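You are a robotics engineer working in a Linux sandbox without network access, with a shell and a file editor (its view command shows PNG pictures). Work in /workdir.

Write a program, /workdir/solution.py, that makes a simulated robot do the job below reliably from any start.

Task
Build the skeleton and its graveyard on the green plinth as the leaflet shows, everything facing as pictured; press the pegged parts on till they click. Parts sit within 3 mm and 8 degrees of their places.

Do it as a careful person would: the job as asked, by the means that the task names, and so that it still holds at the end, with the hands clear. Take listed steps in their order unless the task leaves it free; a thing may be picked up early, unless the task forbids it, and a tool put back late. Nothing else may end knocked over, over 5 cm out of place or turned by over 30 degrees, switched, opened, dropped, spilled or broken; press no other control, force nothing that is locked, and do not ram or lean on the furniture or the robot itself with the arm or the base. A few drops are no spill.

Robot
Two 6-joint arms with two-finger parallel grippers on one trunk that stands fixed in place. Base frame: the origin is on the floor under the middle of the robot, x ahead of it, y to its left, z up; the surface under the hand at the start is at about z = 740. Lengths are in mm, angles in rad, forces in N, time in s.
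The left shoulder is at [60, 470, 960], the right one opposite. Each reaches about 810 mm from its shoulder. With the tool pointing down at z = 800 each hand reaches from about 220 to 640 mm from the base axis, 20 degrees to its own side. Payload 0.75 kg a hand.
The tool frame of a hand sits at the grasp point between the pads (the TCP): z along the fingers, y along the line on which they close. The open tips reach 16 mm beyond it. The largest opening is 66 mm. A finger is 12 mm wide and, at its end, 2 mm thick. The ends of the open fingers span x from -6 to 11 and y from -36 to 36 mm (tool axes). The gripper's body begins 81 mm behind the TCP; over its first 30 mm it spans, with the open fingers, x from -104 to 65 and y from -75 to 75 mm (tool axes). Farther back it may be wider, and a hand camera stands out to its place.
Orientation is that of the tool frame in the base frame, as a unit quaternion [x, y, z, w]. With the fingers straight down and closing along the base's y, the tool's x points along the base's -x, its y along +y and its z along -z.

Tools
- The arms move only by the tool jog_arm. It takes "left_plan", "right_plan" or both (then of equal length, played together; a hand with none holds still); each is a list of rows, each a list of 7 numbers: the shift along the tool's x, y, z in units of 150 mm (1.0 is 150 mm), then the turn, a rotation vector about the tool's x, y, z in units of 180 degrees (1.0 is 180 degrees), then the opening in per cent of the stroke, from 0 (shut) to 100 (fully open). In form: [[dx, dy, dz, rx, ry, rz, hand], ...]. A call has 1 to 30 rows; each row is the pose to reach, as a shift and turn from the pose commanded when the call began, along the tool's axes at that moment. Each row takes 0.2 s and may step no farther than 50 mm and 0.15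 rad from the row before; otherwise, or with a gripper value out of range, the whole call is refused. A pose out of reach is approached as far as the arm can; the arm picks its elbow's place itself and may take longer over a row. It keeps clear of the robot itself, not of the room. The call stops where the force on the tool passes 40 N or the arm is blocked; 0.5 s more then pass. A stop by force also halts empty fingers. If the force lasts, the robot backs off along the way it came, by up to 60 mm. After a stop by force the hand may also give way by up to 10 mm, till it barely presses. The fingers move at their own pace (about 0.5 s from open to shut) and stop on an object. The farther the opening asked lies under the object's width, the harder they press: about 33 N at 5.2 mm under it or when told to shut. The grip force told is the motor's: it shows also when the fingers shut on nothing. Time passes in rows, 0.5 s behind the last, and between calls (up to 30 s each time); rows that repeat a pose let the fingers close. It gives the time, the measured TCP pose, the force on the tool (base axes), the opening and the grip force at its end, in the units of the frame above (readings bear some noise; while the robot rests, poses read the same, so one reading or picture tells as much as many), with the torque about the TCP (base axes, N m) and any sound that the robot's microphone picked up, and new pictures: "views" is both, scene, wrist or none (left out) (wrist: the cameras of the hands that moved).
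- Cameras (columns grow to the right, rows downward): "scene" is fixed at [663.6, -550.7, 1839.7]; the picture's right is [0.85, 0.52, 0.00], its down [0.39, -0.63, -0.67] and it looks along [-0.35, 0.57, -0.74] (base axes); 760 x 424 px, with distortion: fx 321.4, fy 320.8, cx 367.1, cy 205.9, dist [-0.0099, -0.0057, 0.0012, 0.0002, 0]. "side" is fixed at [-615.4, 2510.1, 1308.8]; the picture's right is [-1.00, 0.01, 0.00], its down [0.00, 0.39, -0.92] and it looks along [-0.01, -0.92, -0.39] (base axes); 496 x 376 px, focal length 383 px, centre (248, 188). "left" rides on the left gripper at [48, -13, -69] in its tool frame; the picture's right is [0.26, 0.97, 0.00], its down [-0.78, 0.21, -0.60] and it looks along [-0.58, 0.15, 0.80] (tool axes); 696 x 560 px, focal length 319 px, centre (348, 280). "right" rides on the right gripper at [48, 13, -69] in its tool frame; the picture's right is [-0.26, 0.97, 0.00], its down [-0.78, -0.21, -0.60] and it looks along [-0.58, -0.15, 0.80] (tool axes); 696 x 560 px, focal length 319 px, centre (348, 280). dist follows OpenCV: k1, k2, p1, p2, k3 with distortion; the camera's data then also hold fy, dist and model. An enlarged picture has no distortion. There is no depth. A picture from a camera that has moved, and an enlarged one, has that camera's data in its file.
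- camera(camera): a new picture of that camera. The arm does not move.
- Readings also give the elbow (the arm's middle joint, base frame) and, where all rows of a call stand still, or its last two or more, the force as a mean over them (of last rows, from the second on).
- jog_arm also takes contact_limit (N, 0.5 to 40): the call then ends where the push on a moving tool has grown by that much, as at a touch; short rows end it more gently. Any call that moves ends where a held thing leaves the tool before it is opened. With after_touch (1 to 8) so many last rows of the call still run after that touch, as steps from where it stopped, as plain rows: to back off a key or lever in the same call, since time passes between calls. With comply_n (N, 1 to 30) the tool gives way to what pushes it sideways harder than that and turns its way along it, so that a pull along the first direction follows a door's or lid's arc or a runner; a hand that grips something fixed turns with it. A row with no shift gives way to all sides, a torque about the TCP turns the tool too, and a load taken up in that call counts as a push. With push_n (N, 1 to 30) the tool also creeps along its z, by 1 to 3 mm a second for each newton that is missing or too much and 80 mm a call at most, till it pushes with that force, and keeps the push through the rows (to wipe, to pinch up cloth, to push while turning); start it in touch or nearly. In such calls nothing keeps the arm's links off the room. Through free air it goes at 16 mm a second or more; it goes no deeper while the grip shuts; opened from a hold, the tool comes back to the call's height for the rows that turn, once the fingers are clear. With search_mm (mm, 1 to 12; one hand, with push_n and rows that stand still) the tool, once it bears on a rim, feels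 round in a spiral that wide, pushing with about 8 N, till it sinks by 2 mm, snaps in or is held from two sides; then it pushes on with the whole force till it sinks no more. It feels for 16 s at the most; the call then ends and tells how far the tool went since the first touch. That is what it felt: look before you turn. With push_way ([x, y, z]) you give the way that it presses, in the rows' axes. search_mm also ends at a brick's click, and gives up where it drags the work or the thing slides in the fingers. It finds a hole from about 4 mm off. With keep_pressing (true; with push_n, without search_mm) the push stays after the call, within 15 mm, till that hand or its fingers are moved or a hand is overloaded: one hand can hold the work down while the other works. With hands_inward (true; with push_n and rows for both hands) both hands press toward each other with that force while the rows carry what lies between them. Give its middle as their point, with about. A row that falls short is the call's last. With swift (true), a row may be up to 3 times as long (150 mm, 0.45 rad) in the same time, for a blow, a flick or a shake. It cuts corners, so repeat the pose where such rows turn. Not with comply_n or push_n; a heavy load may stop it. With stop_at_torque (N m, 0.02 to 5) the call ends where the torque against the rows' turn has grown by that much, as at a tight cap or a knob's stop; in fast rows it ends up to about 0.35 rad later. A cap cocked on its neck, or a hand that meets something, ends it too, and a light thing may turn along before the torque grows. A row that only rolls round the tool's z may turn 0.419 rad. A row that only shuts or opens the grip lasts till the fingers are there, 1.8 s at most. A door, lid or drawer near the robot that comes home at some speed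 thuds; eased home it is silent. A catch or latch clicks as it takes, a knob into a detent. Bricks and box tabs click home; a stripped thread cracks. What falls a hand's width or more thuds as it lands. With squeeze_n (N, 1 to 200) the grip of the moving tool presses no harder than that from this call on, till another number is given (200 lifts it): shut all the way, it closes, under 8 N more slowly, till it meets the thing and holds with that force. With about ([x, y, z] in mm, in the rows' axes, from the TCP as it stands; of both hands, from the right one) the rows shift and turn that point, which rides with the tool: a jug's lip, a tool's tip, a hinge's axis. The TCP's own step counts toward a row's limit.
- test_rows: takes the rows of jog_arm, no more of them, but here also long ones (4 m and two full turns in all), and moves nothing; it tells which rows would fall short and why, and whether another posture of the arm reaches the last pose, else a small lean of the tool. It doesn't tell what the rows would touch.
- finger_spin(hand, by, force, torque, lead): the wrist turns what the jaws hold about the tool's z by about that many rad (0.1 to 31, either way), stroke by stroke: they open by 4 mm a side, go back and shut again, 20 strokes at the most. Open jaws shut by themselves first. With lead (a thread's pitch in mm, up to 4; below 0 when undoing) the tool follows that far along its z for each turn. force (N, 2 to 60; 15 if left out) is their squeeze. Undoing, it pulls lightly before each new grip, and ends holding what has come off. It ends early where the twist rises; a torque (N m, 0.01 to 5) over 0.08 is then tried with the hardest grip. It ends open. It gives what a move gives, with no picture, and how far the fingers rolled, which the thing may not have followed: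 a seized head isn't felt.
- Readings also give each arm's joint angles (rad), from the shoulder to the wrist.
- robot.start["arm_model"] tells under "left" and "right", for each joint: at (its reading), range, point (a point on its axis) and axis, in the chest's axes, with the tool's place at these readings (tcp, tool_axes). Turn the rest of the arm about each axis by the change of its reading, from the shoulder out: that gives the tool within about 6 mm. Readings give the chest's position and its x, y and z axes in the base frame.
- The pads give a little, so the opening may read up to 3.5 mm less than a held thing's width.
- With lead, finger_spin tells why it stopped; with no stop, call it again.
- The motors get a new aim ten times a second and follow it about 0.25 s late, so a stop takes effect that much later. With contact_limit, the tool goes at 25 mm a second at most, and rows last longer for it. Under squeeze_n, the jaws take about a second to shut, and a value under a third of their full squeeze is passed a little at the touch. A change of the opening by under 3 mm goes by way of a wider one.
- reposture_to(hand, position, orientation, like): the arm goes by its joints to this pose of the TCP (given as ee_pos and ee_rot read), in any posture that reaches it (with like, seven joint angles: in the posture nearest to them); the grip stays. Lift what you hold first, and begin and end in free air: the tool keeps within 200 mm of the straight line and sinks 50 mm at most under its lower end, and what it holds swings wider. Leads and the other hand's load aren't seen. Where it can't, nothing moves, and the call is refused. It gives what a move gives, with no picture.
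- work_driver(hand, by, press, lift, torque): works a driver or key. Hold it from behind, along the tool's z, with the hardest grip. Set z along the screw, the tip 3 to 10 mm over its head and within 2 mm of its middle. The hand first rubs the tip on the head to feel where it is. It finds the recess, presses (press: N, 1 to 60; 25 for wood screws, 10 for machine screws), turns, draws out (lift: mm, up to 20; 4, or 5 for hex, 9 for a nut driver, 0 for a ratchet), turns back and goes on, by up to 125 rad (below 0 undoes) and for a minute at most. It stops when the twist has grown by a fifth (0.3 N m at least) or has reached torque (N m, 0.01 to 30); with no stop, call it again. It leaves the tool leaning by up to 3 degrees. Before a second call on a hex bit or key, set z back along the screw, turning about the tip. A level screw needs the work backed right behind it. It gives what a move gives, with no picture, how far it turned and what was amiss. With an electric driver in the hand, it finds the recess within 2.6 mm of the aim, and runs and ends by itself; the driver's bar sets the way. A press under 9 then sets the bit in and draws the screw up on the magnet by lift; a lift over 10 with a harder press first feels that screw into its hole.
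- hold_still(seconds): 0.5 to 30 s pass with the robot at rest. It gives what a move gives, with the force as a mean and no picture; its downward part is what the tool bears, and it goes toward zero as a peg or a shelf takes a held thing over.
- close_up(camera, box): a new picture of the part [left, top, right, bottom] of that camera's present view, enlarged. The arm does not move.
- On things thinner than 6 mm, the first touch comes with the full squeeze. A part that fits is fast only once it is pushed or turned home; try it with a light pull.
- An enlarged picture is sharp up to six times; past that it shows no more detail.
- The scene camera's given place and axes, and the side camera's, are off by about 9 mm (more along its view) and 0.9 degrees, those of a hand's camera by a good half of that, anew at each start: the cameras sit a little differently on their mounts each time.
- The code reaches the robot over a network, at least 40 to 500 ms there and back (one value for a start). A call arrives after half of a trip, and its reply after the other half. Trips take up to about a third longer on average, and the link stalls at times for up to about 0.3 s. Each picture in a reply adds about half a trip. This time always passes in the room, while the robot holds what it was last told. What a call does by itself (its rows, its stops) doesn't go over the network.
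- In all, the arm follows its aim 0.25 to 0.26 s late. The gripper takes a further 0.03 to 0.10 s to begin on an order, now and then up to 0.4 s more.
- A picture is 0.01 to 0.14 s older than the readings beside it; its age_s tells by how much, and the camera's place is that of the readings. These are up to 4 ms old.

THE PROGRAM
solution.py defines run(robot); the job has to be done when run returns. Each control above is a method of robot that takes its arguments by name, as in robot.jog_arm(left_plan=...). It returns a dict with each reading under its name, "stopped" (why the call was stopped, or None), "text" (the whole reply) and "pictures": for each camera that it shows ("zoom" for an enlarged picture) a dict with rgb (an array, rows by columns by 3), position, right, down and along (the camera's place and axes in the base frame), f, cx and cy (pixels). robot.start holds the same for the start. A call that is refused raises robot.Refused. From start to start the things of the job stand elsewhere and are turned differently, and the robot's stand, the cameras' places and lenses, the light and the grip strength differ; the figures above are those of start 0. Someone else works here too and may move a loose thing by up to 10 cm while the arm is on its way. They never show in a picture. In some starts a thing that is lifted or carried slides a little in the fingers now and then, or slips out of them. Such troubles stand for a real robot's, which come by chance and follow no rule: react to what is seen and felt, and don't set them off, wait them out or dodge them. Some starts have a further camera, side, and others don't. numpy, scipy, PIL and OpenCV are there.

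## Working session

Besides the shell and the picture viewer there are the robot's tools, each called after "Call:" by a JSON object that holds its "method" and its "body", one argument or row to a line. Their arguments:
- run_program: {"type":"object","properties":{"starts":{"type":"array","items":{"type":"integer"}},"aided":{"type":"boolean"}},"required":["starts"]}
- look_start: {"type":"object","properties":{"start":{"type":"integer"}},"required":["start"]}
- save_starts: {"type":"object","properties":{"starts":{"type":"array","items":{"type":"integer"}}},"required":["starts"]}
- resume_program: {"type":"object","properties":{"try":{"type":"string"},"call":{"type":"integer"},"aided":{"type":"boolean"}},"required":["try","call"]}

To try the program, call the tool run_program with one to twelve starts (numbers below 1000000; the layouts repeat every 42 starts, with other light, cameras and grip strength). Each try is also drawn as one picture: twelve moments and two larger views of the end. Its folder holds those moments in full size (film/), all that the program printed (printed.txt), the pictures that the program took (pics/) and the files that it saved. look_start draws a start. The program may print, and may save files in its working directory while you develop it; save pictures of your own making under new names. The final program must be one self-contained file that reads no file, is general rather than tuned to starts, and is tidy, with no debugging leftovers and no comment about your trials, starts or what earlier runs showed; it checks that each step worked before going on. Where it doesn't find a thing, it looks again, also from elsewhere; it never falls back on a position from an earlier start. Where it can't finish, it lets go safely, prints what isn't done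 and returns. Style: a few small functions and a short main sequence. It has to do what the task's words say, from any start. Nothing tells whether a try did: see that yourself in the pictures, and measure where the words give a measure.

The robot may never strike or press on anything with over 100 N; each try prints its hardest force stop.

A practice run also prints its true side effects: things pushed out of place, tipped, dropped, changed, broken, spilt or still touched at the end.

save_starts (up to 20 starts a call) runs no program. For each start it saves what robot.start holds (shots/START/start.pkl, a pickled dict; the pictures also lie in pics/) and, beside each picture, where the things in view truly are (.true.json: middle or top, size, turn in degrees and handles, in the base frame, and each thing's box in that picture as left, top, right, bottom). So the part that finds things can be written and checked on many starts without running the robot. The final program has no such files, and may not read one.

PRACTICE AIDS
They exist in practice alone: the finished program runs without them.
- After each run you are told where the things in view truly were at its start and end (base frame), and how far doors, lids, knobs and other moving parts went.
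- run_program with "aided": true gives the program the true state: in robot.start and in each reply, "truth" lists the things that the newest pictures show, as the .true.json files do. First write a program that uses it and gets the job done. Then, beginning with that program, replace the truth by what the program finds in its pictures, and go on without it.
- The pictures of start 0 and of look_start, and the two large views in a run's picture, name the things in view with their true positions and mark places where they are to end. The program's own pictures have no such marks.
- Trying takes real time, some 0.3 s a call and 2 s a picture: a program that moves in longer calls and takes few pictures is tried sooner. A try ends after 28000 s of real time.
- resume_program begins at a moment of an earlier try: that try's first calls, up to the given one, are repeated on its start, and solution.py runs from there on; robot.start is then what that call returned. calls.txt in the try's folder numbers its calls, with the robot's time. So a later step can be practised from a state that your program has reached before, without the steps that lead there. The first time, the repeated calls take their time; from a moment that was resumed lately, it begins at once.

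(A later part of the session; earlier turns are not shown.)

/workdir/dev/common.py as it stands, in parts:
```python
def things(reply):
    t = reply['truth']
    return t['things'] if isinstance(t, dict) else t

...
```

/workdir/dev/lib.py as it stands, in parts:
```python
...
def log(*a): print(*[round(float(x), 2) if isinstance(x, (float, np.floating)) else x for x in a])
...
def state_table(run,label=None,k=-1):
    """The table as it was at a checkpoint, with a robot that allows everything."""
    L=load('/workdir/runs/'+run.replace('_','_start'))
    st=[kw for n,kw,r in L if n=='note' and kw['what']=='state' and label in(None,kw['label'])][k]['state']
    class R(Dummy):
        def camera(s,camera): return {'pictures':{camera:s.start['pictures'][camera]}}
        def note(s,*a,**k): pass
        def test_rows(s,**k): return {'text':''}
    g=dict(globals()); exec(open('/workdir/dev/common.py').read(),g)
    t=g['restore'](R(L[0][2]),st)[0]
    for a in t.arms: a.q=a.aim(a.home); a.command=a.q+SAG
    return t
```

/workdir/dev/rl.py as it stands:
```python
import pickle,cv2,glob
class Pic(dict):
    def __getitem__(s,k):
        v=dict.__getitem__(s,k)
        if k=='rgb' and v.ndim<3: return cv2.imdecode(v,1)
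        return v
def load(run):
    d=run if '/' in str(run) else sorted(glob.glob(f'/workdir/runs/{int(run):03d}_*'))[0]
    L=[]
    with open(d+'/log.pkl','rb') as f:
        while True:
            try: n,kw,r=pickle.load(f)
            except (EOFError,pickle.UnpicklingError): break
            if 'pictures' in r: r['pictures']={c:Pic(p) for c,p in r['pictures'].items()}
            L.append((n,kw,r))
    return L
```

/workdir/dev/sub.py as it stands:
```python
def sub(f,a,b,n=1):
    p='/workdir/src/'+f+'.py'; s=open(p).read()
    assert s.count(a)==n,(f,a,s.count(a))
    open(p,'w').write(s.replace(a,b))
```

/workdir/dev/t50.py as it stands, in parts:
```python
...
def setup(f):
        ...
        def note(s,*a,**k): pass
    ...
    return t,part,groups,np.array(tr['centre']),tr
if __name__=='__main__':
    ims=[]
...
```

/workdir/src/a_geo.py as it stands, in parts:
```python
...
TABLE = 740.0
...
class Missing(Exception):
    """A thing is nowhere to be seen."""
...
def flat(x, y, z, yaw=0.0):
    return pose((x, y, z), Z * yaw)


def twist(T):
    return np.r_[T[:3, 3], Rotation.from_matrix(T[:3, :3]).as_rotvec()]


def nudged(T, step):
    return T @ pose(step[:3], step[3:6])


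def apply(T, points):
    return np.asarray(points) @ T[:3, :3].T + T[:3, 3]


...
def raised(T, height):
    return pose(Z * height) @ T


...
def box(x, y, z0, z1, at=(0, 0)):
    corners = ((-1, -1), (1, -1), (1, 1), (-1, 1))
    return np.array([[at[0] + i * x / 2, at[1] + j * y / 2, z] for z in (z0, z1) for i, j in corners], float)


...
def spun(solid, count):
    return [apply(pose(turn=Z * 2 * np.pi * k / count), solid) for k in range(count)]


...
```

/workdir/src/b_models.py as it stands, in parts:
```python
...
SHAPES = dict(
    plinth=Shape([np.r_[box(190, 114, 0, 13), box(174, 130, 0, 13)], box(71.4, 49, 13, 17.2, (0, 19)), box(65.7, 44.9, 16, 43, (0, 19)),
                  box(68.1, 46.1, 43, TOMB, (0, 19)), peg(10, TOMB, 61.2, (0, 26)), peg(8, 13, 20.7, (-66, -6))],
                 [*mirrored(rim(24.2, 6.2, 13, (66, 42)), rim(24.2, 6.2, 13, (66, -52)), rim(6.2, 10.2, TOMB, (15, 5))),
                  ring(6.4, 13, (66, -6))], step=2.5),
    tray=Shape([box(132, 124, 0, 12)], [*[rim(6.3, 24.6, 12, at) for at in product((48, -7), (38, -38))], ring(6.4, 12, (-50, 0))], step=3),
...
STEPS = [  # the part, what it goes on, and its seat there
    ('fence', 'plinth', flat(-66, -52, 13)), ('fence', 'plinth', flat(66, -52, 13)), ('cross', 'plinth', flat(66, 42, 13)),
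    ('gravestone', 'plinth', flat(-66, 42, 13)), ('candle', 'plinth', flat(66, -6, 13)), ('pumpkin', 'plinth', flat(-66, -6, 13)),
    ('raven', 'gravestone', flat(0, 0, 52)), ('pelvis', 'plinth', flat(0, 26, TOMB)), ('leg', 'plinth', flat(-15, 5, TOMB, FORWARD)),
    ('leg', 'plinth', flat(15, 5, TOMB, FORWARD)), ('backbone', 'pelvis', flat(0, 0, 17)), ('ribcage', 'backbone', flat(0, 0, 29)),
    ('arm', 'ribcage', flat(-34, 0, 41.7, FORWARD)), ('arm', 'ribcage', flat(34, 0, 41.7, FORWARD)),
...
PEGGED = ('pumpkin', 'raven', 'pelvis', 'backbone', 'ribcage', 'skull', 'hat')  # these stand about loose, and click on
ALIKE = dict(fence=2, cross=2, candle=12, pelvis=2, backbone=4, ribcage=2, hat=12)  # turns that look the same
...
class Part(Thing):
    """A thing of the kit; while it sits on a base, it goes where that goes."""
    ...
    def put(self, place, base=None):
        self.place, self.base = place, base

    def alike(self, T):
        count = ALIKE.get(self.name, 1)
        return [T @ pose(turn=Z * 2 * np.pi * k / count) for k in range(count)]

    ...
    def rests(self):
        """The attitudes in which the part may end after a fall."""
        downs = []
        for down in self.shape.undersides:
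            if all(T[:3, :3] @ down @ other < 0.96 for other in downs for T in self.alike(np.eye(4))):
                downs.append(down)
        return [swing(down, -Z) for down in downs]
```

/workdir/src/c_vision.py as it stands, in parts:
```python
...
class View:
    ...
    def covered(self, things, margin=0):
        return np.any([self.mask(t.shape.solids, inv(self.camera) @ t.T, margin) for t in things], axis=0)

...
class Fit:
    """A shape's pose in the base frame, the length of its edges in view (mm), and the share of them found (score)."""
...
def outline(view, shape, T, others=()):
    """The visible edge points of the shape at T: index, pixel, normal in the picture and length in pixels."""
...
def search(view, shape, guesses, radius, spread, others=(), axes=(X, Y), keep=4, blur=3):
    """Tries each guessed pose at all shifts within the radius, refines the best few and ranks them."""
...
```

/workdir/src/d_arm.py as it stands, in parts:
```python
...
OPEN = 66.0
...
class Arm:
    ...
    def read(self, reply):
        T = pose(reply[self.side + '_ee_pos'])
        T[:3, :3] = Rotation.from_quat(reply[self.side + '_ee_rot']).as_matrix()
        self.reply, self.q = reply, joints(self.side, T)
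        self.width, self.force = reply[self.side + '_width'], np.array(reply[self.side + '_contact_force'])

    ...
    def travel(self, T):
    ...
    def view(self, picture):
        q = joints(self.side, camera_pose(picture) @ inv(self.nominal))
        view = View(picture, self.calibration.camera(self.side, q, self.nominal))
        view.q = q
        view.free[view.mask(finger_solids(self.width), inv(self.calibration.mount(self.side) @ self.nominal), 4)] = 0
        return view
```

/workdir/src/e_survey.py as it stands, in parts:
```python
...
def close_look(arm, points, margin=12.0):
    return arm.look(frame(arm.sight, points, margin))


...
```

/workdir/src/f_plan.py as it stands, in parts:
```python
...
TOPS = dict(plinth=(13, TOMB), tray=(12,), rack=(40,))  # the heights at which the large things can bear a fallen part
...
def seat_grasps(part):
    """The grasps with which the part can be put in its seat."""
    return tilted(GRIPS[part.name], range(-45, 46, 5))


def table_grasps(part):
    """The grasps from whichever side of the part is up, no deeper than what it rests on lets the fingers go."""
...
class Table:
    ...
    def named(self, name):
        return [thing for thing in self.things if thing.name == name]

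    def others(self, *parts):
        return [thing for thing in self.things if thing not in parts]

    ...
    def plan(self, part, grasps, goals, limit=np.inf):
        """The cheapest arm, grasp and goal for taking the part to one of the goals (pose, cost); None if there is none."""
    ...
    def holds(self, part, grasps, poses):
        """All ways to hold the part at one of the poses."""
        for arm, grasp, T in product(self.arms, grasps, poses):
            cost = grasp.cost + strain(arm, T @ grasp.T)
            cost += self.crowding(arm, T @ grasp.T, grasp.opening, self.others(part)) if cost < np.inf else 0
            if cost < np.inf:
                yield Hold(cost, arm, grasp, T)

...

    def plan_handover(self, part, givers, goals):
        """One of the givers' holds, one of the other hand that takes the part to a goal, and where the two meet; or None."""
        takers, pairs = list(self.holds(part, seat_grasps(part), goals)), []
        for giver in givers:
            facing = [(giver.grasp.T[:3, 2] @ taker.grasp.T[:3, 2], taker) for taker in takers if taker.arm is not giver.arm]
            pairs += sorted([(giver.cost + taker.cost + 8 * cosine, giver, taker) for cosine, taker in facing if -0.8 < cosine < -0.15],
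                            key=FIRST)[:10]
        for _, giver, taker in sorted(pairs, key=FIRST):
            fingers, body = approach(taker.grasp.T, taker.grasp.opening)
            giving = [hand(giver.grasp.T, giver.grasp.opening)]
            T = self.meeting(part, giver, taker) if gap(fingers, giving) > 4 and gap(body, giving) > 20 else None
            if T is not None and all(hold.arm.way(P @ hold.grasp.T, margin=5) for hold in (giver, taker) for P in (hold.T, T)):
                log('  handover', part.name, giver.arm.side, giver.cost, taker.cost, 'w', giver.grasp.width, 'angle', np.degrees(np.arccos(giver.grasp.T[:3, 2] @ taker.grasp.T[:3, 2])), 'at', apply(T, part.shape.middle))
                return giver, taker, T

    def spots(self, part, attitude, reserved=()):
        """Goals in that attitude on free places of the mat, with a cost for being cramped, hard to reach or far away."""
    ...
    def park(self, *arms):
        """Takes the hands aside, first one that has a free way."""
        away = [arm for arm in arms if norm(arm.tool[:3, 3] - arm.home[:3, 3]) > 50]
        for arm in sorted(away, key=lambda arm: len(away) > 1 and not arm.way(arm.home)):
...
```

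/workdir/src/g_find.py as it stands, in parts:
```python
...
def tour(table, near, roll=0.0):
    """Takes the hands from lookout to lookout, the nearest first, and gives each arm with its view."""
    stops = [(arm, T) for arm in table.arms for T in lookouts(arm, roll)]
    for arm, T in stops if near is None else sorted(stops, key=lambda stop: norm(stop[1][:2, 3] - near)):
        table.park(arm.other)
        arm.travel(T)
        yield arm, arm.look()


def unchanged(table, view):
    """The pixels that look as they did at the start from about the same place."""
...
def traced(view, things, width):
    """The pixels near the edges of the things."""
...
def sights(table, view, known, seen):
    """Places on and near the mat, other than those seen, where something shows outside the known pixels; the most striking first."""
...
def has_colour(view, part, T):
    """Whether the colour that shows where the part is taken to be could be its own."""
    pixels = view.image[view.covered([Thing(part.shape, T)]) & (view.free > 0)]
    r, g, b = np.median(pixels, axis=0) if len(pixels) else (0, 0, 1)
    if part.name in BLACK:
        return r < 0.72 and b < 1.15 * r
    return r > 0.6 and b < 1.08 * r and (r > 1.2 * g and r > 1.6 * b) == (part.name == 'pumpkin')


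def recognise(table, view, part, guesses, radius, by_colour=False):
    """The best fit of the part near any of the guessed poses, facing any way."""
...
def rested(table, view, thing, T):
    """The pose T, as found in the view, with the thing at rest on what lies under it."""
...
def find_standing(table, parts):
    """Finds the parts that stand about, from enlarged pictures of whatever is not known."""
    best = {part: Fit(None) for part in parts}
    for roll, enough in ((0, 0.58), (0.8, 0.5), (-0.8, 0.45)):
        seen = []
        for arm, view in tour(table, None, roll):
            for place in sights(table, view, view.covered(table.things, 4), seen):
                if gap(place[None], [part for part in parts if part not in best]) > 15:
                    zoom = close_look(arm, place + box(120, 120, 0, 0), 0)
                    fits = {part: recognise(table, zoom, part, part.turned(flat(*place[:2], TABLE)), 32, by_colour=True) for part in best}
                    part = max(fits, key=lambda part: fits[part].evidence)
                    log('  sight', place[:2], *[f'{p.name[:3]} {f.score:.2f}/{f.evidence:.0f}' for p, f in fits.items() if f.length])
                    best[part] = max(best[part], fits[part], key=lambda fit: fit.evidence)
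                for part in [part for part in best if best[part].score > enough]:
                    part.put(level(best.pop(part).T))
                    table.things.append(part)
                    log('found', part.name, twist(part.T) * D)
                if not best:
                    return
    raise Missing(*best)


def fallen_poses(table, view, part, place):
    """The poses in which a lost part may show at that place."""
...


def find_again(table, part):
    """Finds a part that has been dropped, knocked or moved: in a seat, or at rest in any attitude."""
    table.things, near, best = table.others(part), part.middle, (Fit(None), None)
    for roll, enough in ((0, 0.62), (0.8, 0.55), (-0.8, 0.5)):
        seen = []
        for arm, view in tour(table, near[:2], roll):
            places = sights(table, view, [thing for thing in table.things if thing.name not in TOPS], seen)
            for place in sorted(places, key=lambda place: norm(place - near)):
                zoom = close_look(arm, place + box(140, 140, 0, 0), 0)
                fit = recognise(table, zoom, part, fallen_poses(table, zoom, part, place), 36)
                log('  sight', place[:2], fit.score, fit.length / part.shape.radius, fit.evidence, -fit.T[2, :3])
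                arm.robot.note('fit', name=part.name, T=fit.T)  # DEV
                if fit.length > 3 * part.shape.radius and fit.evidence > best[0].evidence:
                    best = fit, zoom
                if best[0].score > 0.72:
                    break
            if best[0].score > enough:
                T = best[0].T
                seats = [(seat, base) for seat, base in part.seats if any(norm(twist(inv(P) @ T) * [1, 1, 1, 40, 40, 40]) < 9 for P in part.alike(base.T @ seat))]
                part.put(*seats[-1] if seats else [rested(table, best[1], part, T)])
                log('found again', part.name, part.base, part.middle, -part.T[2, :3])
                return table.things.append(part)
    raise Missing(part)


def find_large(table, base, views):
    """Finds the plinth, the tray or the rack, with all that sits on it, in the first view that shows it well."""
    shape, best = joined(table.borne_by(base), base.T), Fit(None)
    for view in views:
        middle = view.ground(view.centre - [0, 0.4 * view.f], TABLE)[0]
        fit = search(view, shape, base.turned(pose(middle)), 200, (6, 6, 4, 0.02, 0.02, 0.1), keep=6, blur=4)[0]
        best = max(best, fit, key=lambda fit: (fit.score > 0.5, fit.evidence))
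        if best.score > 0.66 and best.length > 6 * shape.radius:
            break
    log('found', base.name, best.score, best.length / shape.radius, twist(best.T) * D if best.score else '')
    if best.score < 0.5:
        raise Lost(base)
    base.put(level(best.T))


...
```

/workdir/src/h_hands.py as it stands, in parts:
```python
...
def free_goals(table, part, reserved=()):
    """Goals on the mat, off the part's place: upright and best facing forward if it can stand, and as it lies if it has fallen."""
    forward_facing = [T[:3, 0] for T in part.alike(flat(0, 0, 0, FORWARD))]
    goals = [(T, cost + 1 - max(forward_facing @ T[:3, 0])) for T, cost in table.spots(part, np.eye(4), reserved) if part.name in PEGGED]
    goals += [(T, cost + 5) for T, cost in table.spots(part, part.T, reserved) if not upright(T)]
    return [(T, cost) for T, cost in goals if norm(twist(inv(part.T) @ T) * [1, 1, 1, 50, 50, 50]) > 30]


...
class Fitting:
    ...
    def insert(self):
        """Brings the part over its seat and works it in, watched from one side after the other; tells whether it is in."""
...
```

```bash
kill -- -$(cat /tmp/bash_jobs.1000/7741dd4956f3/pid); cd /workdir/dev; cat /tmp/a.txt /tmp/b.txt | grep "pumpkin\|arm\|9_cross\|28_candle"; cat > t53.py <<'E'
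from t50 import *
import time
t,part,groups,c,tr=setup('037_17_pumpkin'); a,p,zs,a.width=groups[0]; z=a.view(zs[0])
for n in SHAPES:
    if n in TOPS: continue
    q=Part(n,flat(*c[:2],TABLE)); R=q.rests(); G=fallen_poses(t,z,q,c); t0=time.time()
    for T in G[:20]: outline(z,q.shape,T,t.things)
    t1=time.time()
    for T in G[:20]: outline(z,q.shape,T,())
    print(n,len(R),len(G),len(q.shape.points),sum(map(len,q.shape.planes)),round((t1-t0)/20*1000),round((time.time()-t1)/20*1000),'ms')
E
OMP_NUM_THREADS=1 python t53.py; env | grep -i thread; nproc
```

```text
037_17_pumpkin 105.3 TRUE 0.82/6.3/91 (miss 219) (miss 207) |
gravestone 10 610 586 30 1 1 ms
cross 5 293 876 54 1 1 ms
fence 5 234 1064 62 3 2 ms
candle 2 46 1301 314 1 0 ms
hat 3 95 1008 78 1 1 ms
leg 7 476 6306 1579 3 2 ms
arm 5 305 6852 2025 4 3 ms
backbone 9 297 5404 1542 3 3 ms
pelvis 5 221 4838 1480 2 2 ms
ribcage 5 342 9126 2130 12 9 ms
skull 20 1440 10025 2584 5 5 ms
raven 11 462 3490 1120 2 1 ms
pumpkin 44 1936 11544 3452 9 9 ms
2
```

```bash
cd /workdir/dev; python - <<'E'
from sub import sub
sub('g_find',"    return r > 0.6 and b < 1.08 * r and","    return r > 0.5 and b < 1.08 * r and g < 1.04 * r and")
s=open('/workdir/src/g_find.py').read()
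a=s.index('def find_again'); b=s.index('def find_large')
s=s[:a]+'''def find_again(table, part):
    """Finds a part that has been dropped, knocked or moved: in a seat, or at rest in any attitude."""
    table.things, near, best, seen_in = table.others(part), part.middle, Fit(None), None
    large = [thing for thing in table.things if thing.name in TOPS]
    for roll in (0, 0.8, -0.8):
        for arm, view in tour(table, near[:2], roll):
            known = unchanged(table, view) | traced(view, large, 5) | view.covered(table.others(*large), 4)
            for place in islice(sights(table, view, known, []), 6):
                zoom = close_look(arm, place + box(140, 140, 0, 0), 0)
                zoom.free[traced(zoom, table.things, round(4 * zoom.f / view.f))] = 0
                fit = recognise(table, zoom, part, fallen_poses(table, zoom, part, place), 36, by_colour=True)
                log('  sight', place[:2], fit.score, fit.length / part.shape.radius, fit.evidence, -fit.T[2, :3])
                arm.robot.note('fit', name=part.name, T=fit.T)  # DEV
                if fit.length > 3 * part.shape.radius and fit.evidence > best.evidence:
                    best, seen_in = fit, zoom
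                if best.score > 0.7:
                    break
            if best.score > 0.58:
                break
        if best.score > 0.46:
            seats = [(seat, base) for seat, base in part.seats if any(apart(T, best.T, 40) < 9 for T in part.alike(base.T @ seat))]
            part.put(*seats[-1] if seats else [rested(table, seen_in, part, best.T)])
            log('found again', part.name, part.base, part.middle, -part.T[2, :3])
            return table.things.append(part)
    raise Missing(part)


'''+s[b:]
open('/workdir/src/g_find.py','w').write(s)
sub('a_geo','''def nudged(''','''def apart(A, B, lever):
    """How far two poses are apart, a turn counting as on that lever."""
    return norm(twist(inv(A) @ B) * np.repeat([1, lever], 3))


def nudged(''')
sub('h_hands',"norm(twist(inv(part.T) @ T) * [1, 1, 1, 50, 50, 50]) > 30]","apart(part.T, T, 50) > 30]")
sub('g_find','''        table.park(arm.other)
        arm.travel(T)
''','''        table.park(arm.other)
        arm.opening = 0 if arm.held else OPEN
        arm.travel(T)
''')
sub('g_find',"            if best[part].score" ,"            if best[part].score") if 0 else None
sub('g_find',"                    best[part] = max(best[part], fits[part], key=lambda fit: fit.evidence)","                    if fits[part].length > 2.5 * part.shape.radius:\n                        best[part] = max(best[part], fits[part], key=lambda fit: fit.evidence)")
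sub('b_models','''        downs = []
        for down in self.shape.undersides:
            if all(T[:3, :3] @ down @ other < 0.96 for other in downs for T in self.alike(np.eye(4))):''','''        downs, count = [], 8 if self.name == 'pumpkin' else ALIKE.get(self.name, 1)
        for down in self.shape.undersides:
            if all(twin @ other < 0.96 for other in downs for twin in spun(down, count)):''')
E
grep -h "^found [prbsh]" -B1 ../runs/03[457]_*/out.txt | grep "  sight" -A1 | python -c "
import sys,re
R=dict(pum=0,rav=0,pel=0,bac=0,rib=0,sku=0,hat=0)
sys.path.insert(0,'.')
from lib import *
L=sys.stdin.read().split('\n'); out={}
for a,b in zip(L,L[1:]):
    if a.startswith('  sight') and b.startswith('found') and 'again' not in b:
        n=b.split()[1]; m=re.search(n[:3]+r' ([\d.]+)/(-?\d+)',a)
        if m and float(m[1])>.5: out.setdefault(n,[]).append(float(m[2])/(float(m[1])-.3)/SHAPES[n].radius)
for n,v in out.items(): print(n,np.sort(v)[:5],np.median(v))
"
cat > t54.py <<'E'
from t50 import *
import lib
def why(t,part,seats):
    stands=part.name in PEGGED
    goals = [T for T, _ in t.spots(part, np.eye(4))[:8:2]] if stands else seats[:2]
    G=table_grasps(part); H=list(t.holds(part,G,[part.T])); K=list(t.holds(part,seat_grasps(part),goals))
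    print(part.name,part.middle,'down',-part.T[2,:3],'grasps',len(G),'holds',[sum(h.arm is a for h in H) for a in t.arms],'takers',[sum(h.arm is a for h in K) for a in t.arms])
    print('  handover',bool(t.plan_handover(part,H,goals)),'ferry',bool(t.plan(part,G,free_goals(t,part))))
    return G,H,K
def last_fit(run,name):
    L=load('/workdir/runs/'+run); return [kw['T'] for n,kw,r in L if n=='note' and kw['what']=='fit' and kw['name']==name][-1]
if __name__=='__main__':
  for f in sys.argv[1:]:
    t,part,groups,c,tr=setup(f); t.things.append(part); T=last_fit('037_start'+f.split('_')[1],part.name); print(T[:3,3],apply(T,part.corners*0+part.shape.corners)[:,2].min())
    part.put(raised(T,TABLE-apply(T,part.shape.corners)[:,2].min()))
    name,base,seat=next(s for s in STEPS if s[0]==part.name)
    why(t,part,part.alike(t.named(base)[0].T@seat))
E
export OMP_NUM_THREADS=1; python t54.py 037_29_arm 037_23_skull 037_25_pumpkin 037_15_backbone
```

```text
ribcage [ 8.92  9.73  9.98 10.02 10.1 ] 11.993118118578966
pelvis [5.73 7.81 8.26 8.29 8.41] 8.996618565858242
skull [2.31 2.8  4.28 4.45 4.62] 5.100965147426961
pumpkin [5.33 5.33 5.37 5.47 5.5 ] 5.871858260559481
backbone [0.33 3.59 6.4  7.32 7.36] 7.553449182986057
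raven [3.08 3.28 4.06 4.07 4.26] 5.121827540314319
hat [6.99 7.   7.39 7.58 7.91] 10.259793945913648
[405.51 -12.69 744.15] 740.0622425157148
arm [404.7   15.17 744.57] down [-0.02  1.    0.  ] grasps 77 holds [1, 0] takers [34, 20]
  handover arm left 13.29 3.22 w 7 angle 104.41 at [350. 160. 950.]
  plan arm left cost 25.84 lean 14.65 14.65 w 7 from [405.51 -12.69] goal [371.97 187.65 744.08 -80.48  49.21 -50.34]
  handover True ferry True
[417.7  -60.62 754.77] 738.7900325067072
skull [448.28 -71.29 759.31] down [-0.99 -0.03 -0.1 ] grasps 106 holds [4, 36] takers [35, 127]
  handover skull right 2.32 1.88 w 49 angle 102.95 at [440.   0. 890.]
  plan skull right cost 6.48 lean 1.88 1.88 w 49 from [417.7  -60.62] goal [ 422.54  -87.37  755.98 -107.43  -25.18 -119.88]
  handover True ferry True
[ 332.35 -225.61  762.47] 739.320084913719
pumpkin [ 338.47 -218.09  752.47] down [0.26 0.62 0.74] grasps 340 holds [0, 114] takers [0, 376]
  plan pumpkin right cost 8.75 lean 5.38 5.38 w 33 from [ 332.35 -225.61] goal [ 343.67 -221.93  763.15  -83.37 -139.58   62.14]
  handover False ferry True
[631.51 280.83 750.02] 739.9136212784956
backbone [613.72 278.1  749.9 ] down [-0.05 -1.    0.01] grasps 350 holds [111, 0] takers [77, 911]
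  handover backbone left 30.73 2.83 w 20 angle 125.0 at [ 440.    0. 1030.]
  plan backbone left cost 30.75 lean 16.04 16.04 w 20 from [631.51 280.83] goal [376.69 145.85 750.1   84.83  40.12  43.85]
  handover True ferry True
```

```bash
cd /workdir; for s in 29 23 25 15 27; do echo == $s; sed -n '/DROP/,$p' runs/037_start$s/out.txt | grep "refused" | sed 's/row [0-9]*//; s/short by.*//' | sort | uniq -c; done; sed -n '/DROP/,$p' runs/037_start29/out.txt | cut -c1-150 | head -30; sed -n '/DROP/,$p' runs/037_start23/out.txt | grep -v "  sight " | uniq -c | cut -c1-150 | head -30; grep -v "sight \|refused" runs/037_start15/out.txt | grep -A8 "DROP" | tail -8 | cut -c1-150; grep -v "sight \|refused" runs/037_start25/out.txt | grep -A28 "DROP" | tail -28 | cut -c1-150
```

```text
== 29
== 23
== 25
== 15
== 27
DROP at [462.9  58.6 829.6]
TROUBLE Trouble('the arm slipped out')
  sight [498.4  35.9] 0.88 2.03 45.61 [ 0.1 -0.  -1. ]
  sight [417.3  21.4] 0.78 8.73 161.27 [ 0.  1. -0.]
found again arm None [405.4  15.8 744. ] [-0.  1. -0.]
  handover arm left 11.73 3.22 w 7 angle 104.41 at [350. 160. 950.]
  locate arm 0.67 6.9 [-0.3  0.4  0.7 -0.1  0.3 -2.1]
  sighted arm 0.6 [-0.  -0.2 -0.1 -0.4  0.  -1.5]
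  sighted arm 0.63 [ 0.2 -0.8  0.2  0.1 -0.1  0.5]
  width 5.9 7 [ 0.9  0.  -1.9]
  set down [ 0.2 -0.1 -0.4 -0.  -0.1 -0.2]
TROUBLE Trouble('no hand can get at the arm')
TROUBLE Trouble('no hand can get at the arm')
TROUBLE Trouble('no hand can get at the arm')
TROUBLE Trouble('no hand can get at the arm')
TROUBLE Trouble('no hand can get at the arm')
TROUBLE Trouble('no hand can get at the arm')
TROUBLE Trouble('no hand can get at the arm')
TROUBLE Trouble('no hand can get at the arm')
TROUBLE Trouble('no hand can get at the arm')
TROUBLE Trouble('no hand can get at the arm')
TROUBLE Trouble('no hand can get at the arm')
TROUBLE Trouble('no hand can get at the arm')
TROUBLE Trouble('no hand can get at the arm')
TROUBLE Trouble('no hand can get at the arm')
TROUBLE Trouble('no hand can get at the arm')
Traceback (most recent call last):
  File "solution.py", line 2013, in run
    try: insist(table, add_part, part, table.named(base)[0], seat)
         ~~~~~~^^^^^^^^^^^^^^^^^^^^^^^^^^^^^^^^^^^^^^^^^^^^^^^^^^^
TROUBLE Trouble('the backbone slipped out')
found again backbone None [627.1  39.2 758.6] [-0.2  0.2 -1. ]
  plan raven right cost 2.51 lean 15.0 15.0 w 15 from [537.5 -69.4] goal [ 463.  -117.8  740.    -0.    -0.   -90. ]
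  locate raven 0.64 3.56 [ 1.3 -0.3  1.4 -0.1  0.1  0.7]
  sighted raven 0.57 [ 0.   0.2  2.1  0.1  0.1 -0.2]
  sighted raven 0.56 [-0.1  0.   1.4 -0.1 -0.4  0. ]
  width 13.9 15 [ 0.3 -0.   0.3]
TROUBLE Trouble('the pumpkin slipped out')
found again pumpkin None [ 327.4 -284.7  752.3] [0.2 0.6 0.8]
  plan pumpkin right cost 8.74 lean 4.32 4.32 w 33 from [ 333.5 -277.5] goal [ 355.6 -246.2  763.2  -83.4 -139.9   59.9]
  locate pumpkin 0.58 5.1 [ 0.5  0.7 -0.9  1.1 -3.2  0.2]
  sighted pumpkin 0.47 [ 0.2  0.2 -0.2  1.5 -0.4  0.5]
  sighted pumpkin 0.45 [ 0.3  0.   0.2  0.3 -0.5  0. ]
  width 32.0 33 [-0.5  0.  -1.2]
  set down [-0.6  0.4  1.   0.1 -0.2 -0.1]
  plan pumpkin right cost 8.6 lean 4.32 4.32 w 33 from [ 355.6 -246.2] goal [ 360.7 -232.1  763.2   23.2  158.9  -58.3]
  locate pumpkin 0.59 4.95 [-0.8  0.1  0.3  3.1  0.4  4.8]
  sighted pumpkin 0.46 [ 0.3  0.5  0.3  0.8 -0.6  0.4]
  sighted pumpkin 0.43 [ 0.   0.2  0.3  0.8 -0.8  0.1]
  width 31.7 33 [ 0.6  0.  -0.8]
  set down [-1.1  0.9 -0.4 -0.3 -0.1  0.3]
  plan skull right cost 4.66 lean 0.0 0.0 w 39 from [ 274.4 -293.2] goal [ 334.4 -437.2  740.    -0.    -0.   -90. ]
  locate skull 0.68 5.44 [-0.4 -0.5  2.1 -0.5 -0.5 -0. ]
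  sighted skull 0.62 [ 0.2 -0.6  1.9 -0.4 -0.5  0. ]
  sighted skull 0.59 [-0.1 -0.8  1.1  0.1 -0.1 -0.1]
  width 38.7 39 [-0.1  0.   0.3]
  set down [ 0.9 -0.1  0.7  0.1 -0.2  0.1]
  plan pumpkin right cost 8.56 lean 4.32 4.32 w 33 from [ 360.7 -232.1] goal [ 354.3 -223.4  763.2  -36.7  145.2  -45.3]
  locate pumpkin 0.72 4.91 [-0.7  0.9 -0.   3.7 -1.8  1.4]
  sighted pumpkin 0.54 [ 0.3  0.5  0.2  1.2 -0.6  0.7]
  sighted pumpkin 0.64 [-0.   0.5  0.   0.2 -0.6  0.5]
  width 32.0 33 [ 0.1  0.  -2. ]
  set down [0.2 0.6 0.6 0.  0.  0.1]
  plan pumpkin right cost 8.6 lean 4.32 4.32 w 33 from [ 354.3 -223.4] goal [ 340.1 -218.3  763.2  -85.3  114.5  -28. ]
  locate pumpkin 0.71 4.9 [ 0.3  0.5 -0.2  3.7 -2.4  0.9]
```

```bash
cd /workdir; sed -n '/= PELVIS/,/= BACKBONE/p' runs/037_start29/out.txt | cut -c1-160 | head -30; for s in 14 15 17 19 22 23 25 27 28 29; do echo "== $s"; grep "TROUBLE\|HELD\|STOP" runs/037_start$s/out.txt | grep -v "no hand\|slipped\|otherwise" | uniq -c | cut -c1-150 | head -8; done; grep -B12 STOP runs/037_start9/out.txt | cut -c1-200 | head -50
```

```text
===== PELVIS call 227 real 996
  plan pelvis right cost 11.6 lean 35.0 35.0 w 12.5 from [538.8  33.4] goal [446.8 -66.2 740.    0.    0.  -45. ]
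  locate pelvis 0.66 6.72 [-0.2 -0.9  0.4  0.1  0.   0. ]
  sighted pelvis 0.57 [ 0.  -0.   0.1 -0.1  0.1  0.2]
  sighted pelvis 0.55 [ 0.4 -0.1  0.2  0.4  0.1  0. ]
  width 7.1 12.5 [ 0.2  0.  -0.3]
TROUBLE Lost(pelvis)
  sight [546.6  29.7] 0.74 8.91 120.41 [ 0. -0. -1.]
found again pelvis None [552.5  36.1 753.6] [-0. -0. -1.]
  plan pelvis right cost 9.78 lean 35.0 35.0 w 9.5 from [552.5  36.1] goal [446.8 -66.2 740.    0.    0.   90. ]
  locate pelvis 0.68 6.49 [-1.4  1.2  0.6  0.5  0.1  0.1]
  sighted pelvis 0.61 [-0.1  0.   0.2  0.2  0.2  0.2]
  sighted pelvis 0.56 [ 0.2 -0.1  0.   0.3 -0.   0. ]
  width 8.1 9.5 [-0.9 -0.  -1.1]
  set down [ 0.5 -0.8  0.3 -0.3 -0.  -0. ]
  plan pelvis right cost 0.25 lean 0.0 0.0 w 18 from [446.8 -66.2] goal [336.    0.  793.3   0.    0.  -90. ]
  locate pelvis 0.74 7.98 [ 1.  -0.3  0.4  0.1  0.2  0.1]
  sighted pelvis 0.67 [-0.1  0.2  0.2  0.4  0.3  0. ]
  sighted pelvis 0.65 [-0.4  0.2  0.5  0.1  0.1 -0. ]
  width 18.0 18 [-0.4  0.  -0.4]
  lock right 0.88 858.71 [-0.2  0.9 -0.3  0.1 -0.2  0.1]
  watch 1.55 270 [-0.  -1.  -0.3] [-0.3 -1.   1.9 -1.4  1.1  1.8]
  lock left 0.81 897.06 [-1.  -0.4  0.6 -0.2  0.2 -0.1]
  measure [ 0.6  0.3 27.1  0.1 -0.3  0. ] dH [-0.2  0.3 -0.8 -0.1  0.1  0. ] dB [-0.2 -0.1  0.1] [-0.3  0.2  0.1] 0.74 0.74 0.74 0.74 0.64 0.67
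    aimed 2 [-1.1  0.6 10.4] 0.43
  measure [-0.8  0.5  9.4  0.3  0.3 -0.2] dH [-0.5  0.1  0.7 -0.1 -0.  -0. ] dB [0.1 0.1 0.4] [ 0.1  0.  -0.1] 0.74 0.74 0.71 0.71 0.64 0.68
    aimed 0 [-0.8  0.5  9.4] 0.45
    dip 0 [ 0.5 -0.3  6.6]
    dip 4 [ 1.5 -0.9  2.2]
  measure [ 0.1 -0.2  1.5 -0.3 -0.6  0.2] dH [-0.3 -0.4 -0.   0.2  0.1  0. ] dB [ 1.4 -1.2  0.6] [ 0.8 -0.9  0.6] 0.74 0.74 0.73 0.73 0.63 0.68
== 14
== 15
      1 TROUBLE Lost(backbone)
== 17
== 19
== 22
      1 TROUBLE Lost(ribcage)
      4 TROUBLE Lost(leg)
== 23
== 25
      6 TROUBLE Lost(cross)
== 27
== 28
== 29
      1 TROUBLE Lost(pelvis)
    dip 8 [-3.1 -1.9 13. ]
  measure [ -0.8   0.5  16.5  -2.7 -25.6   1. ] dH [ 0.1 -0.1 -1.7 -0.2 -0.2 -0.7] dB [ 2.1  1.9 -2.3] [-0.5 -0.  -0.2] 0.33 0.34 0.62 0.69 0.52 0.65
    aimed 3 [-2.9 -2.7 20.9] 0.6
    swung 0.47 0.55 [ 18.9  -2.6  -0.5  -1.7 -23.5   0.5]
  measure [ 12.3  -2.7  18.6  -0.6 -22.9  -1.2] dH [ -3.7   0.3   1.2  -0.2 -23.5   0.8] dB [-3.9 -0.8  0.3] [ 1.4  2.3 -1.1] 0.62 0.63 0.72 0.72 0.55 0.49
    aimed 4 [-1.3 -0.7 15. ] 0.57
    dip 0 [-5.9  1.3 12.2]
    dip 4 [-6.9  2.6 10.6]
    dip 6 [-7.2  3.9  9.5]
    dip 8 [-7.8  5.2  7.2]
    swung 0.39 0.56 [ 3.9  1.  -4.6  2.2 -7.2  0.4]
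  measure [ -3.8   7.7   4.2  -3.  -29.1   0.2] dH [-2.6  0.   3.9 -0.5 -7.2 -1.5] dB [-0.6  0.6  0.4] [-0.4 -0.5  0.1] 0.60 0.61 0.61 0.61 0.56 0.33!
STOP stopped in row 10 (left hand): the force on the tool passed its limit at 40 N (the readings are from after the stop); the commanded pose is now the measured one [-0.8 -0.6  1.5 -2.1  0.9 -0.6] [-
--
  File "solution.py", line 1862, in insist
    raise trouble or Trouble('the tries ran out')
  File "solution.py", line 1856, in insist
    if step(table, *details):
       ~~~~^^^^^^^^^^^^^^^^^
  File "solution.py", line 1902, in add_part
    fit_in(table, part.base, base, seat)
    ~~~~~~^^^^^^^^^^^^^^^^^^^^^^^^^^^^^^
  File "solution.py", line 1805, in fit_in
    raise Trouble(f'the {part.name} would not go in')
<run_path>.Trouble: the cross would not go in

STOP stopped in row 28 (left hand): the force on the tool passed its limit at 40 N (the readings are from after the stop); the commanded pose is now the measured one [-0.7 -0.3  0.7  0.8  2.   0.7] [-
```

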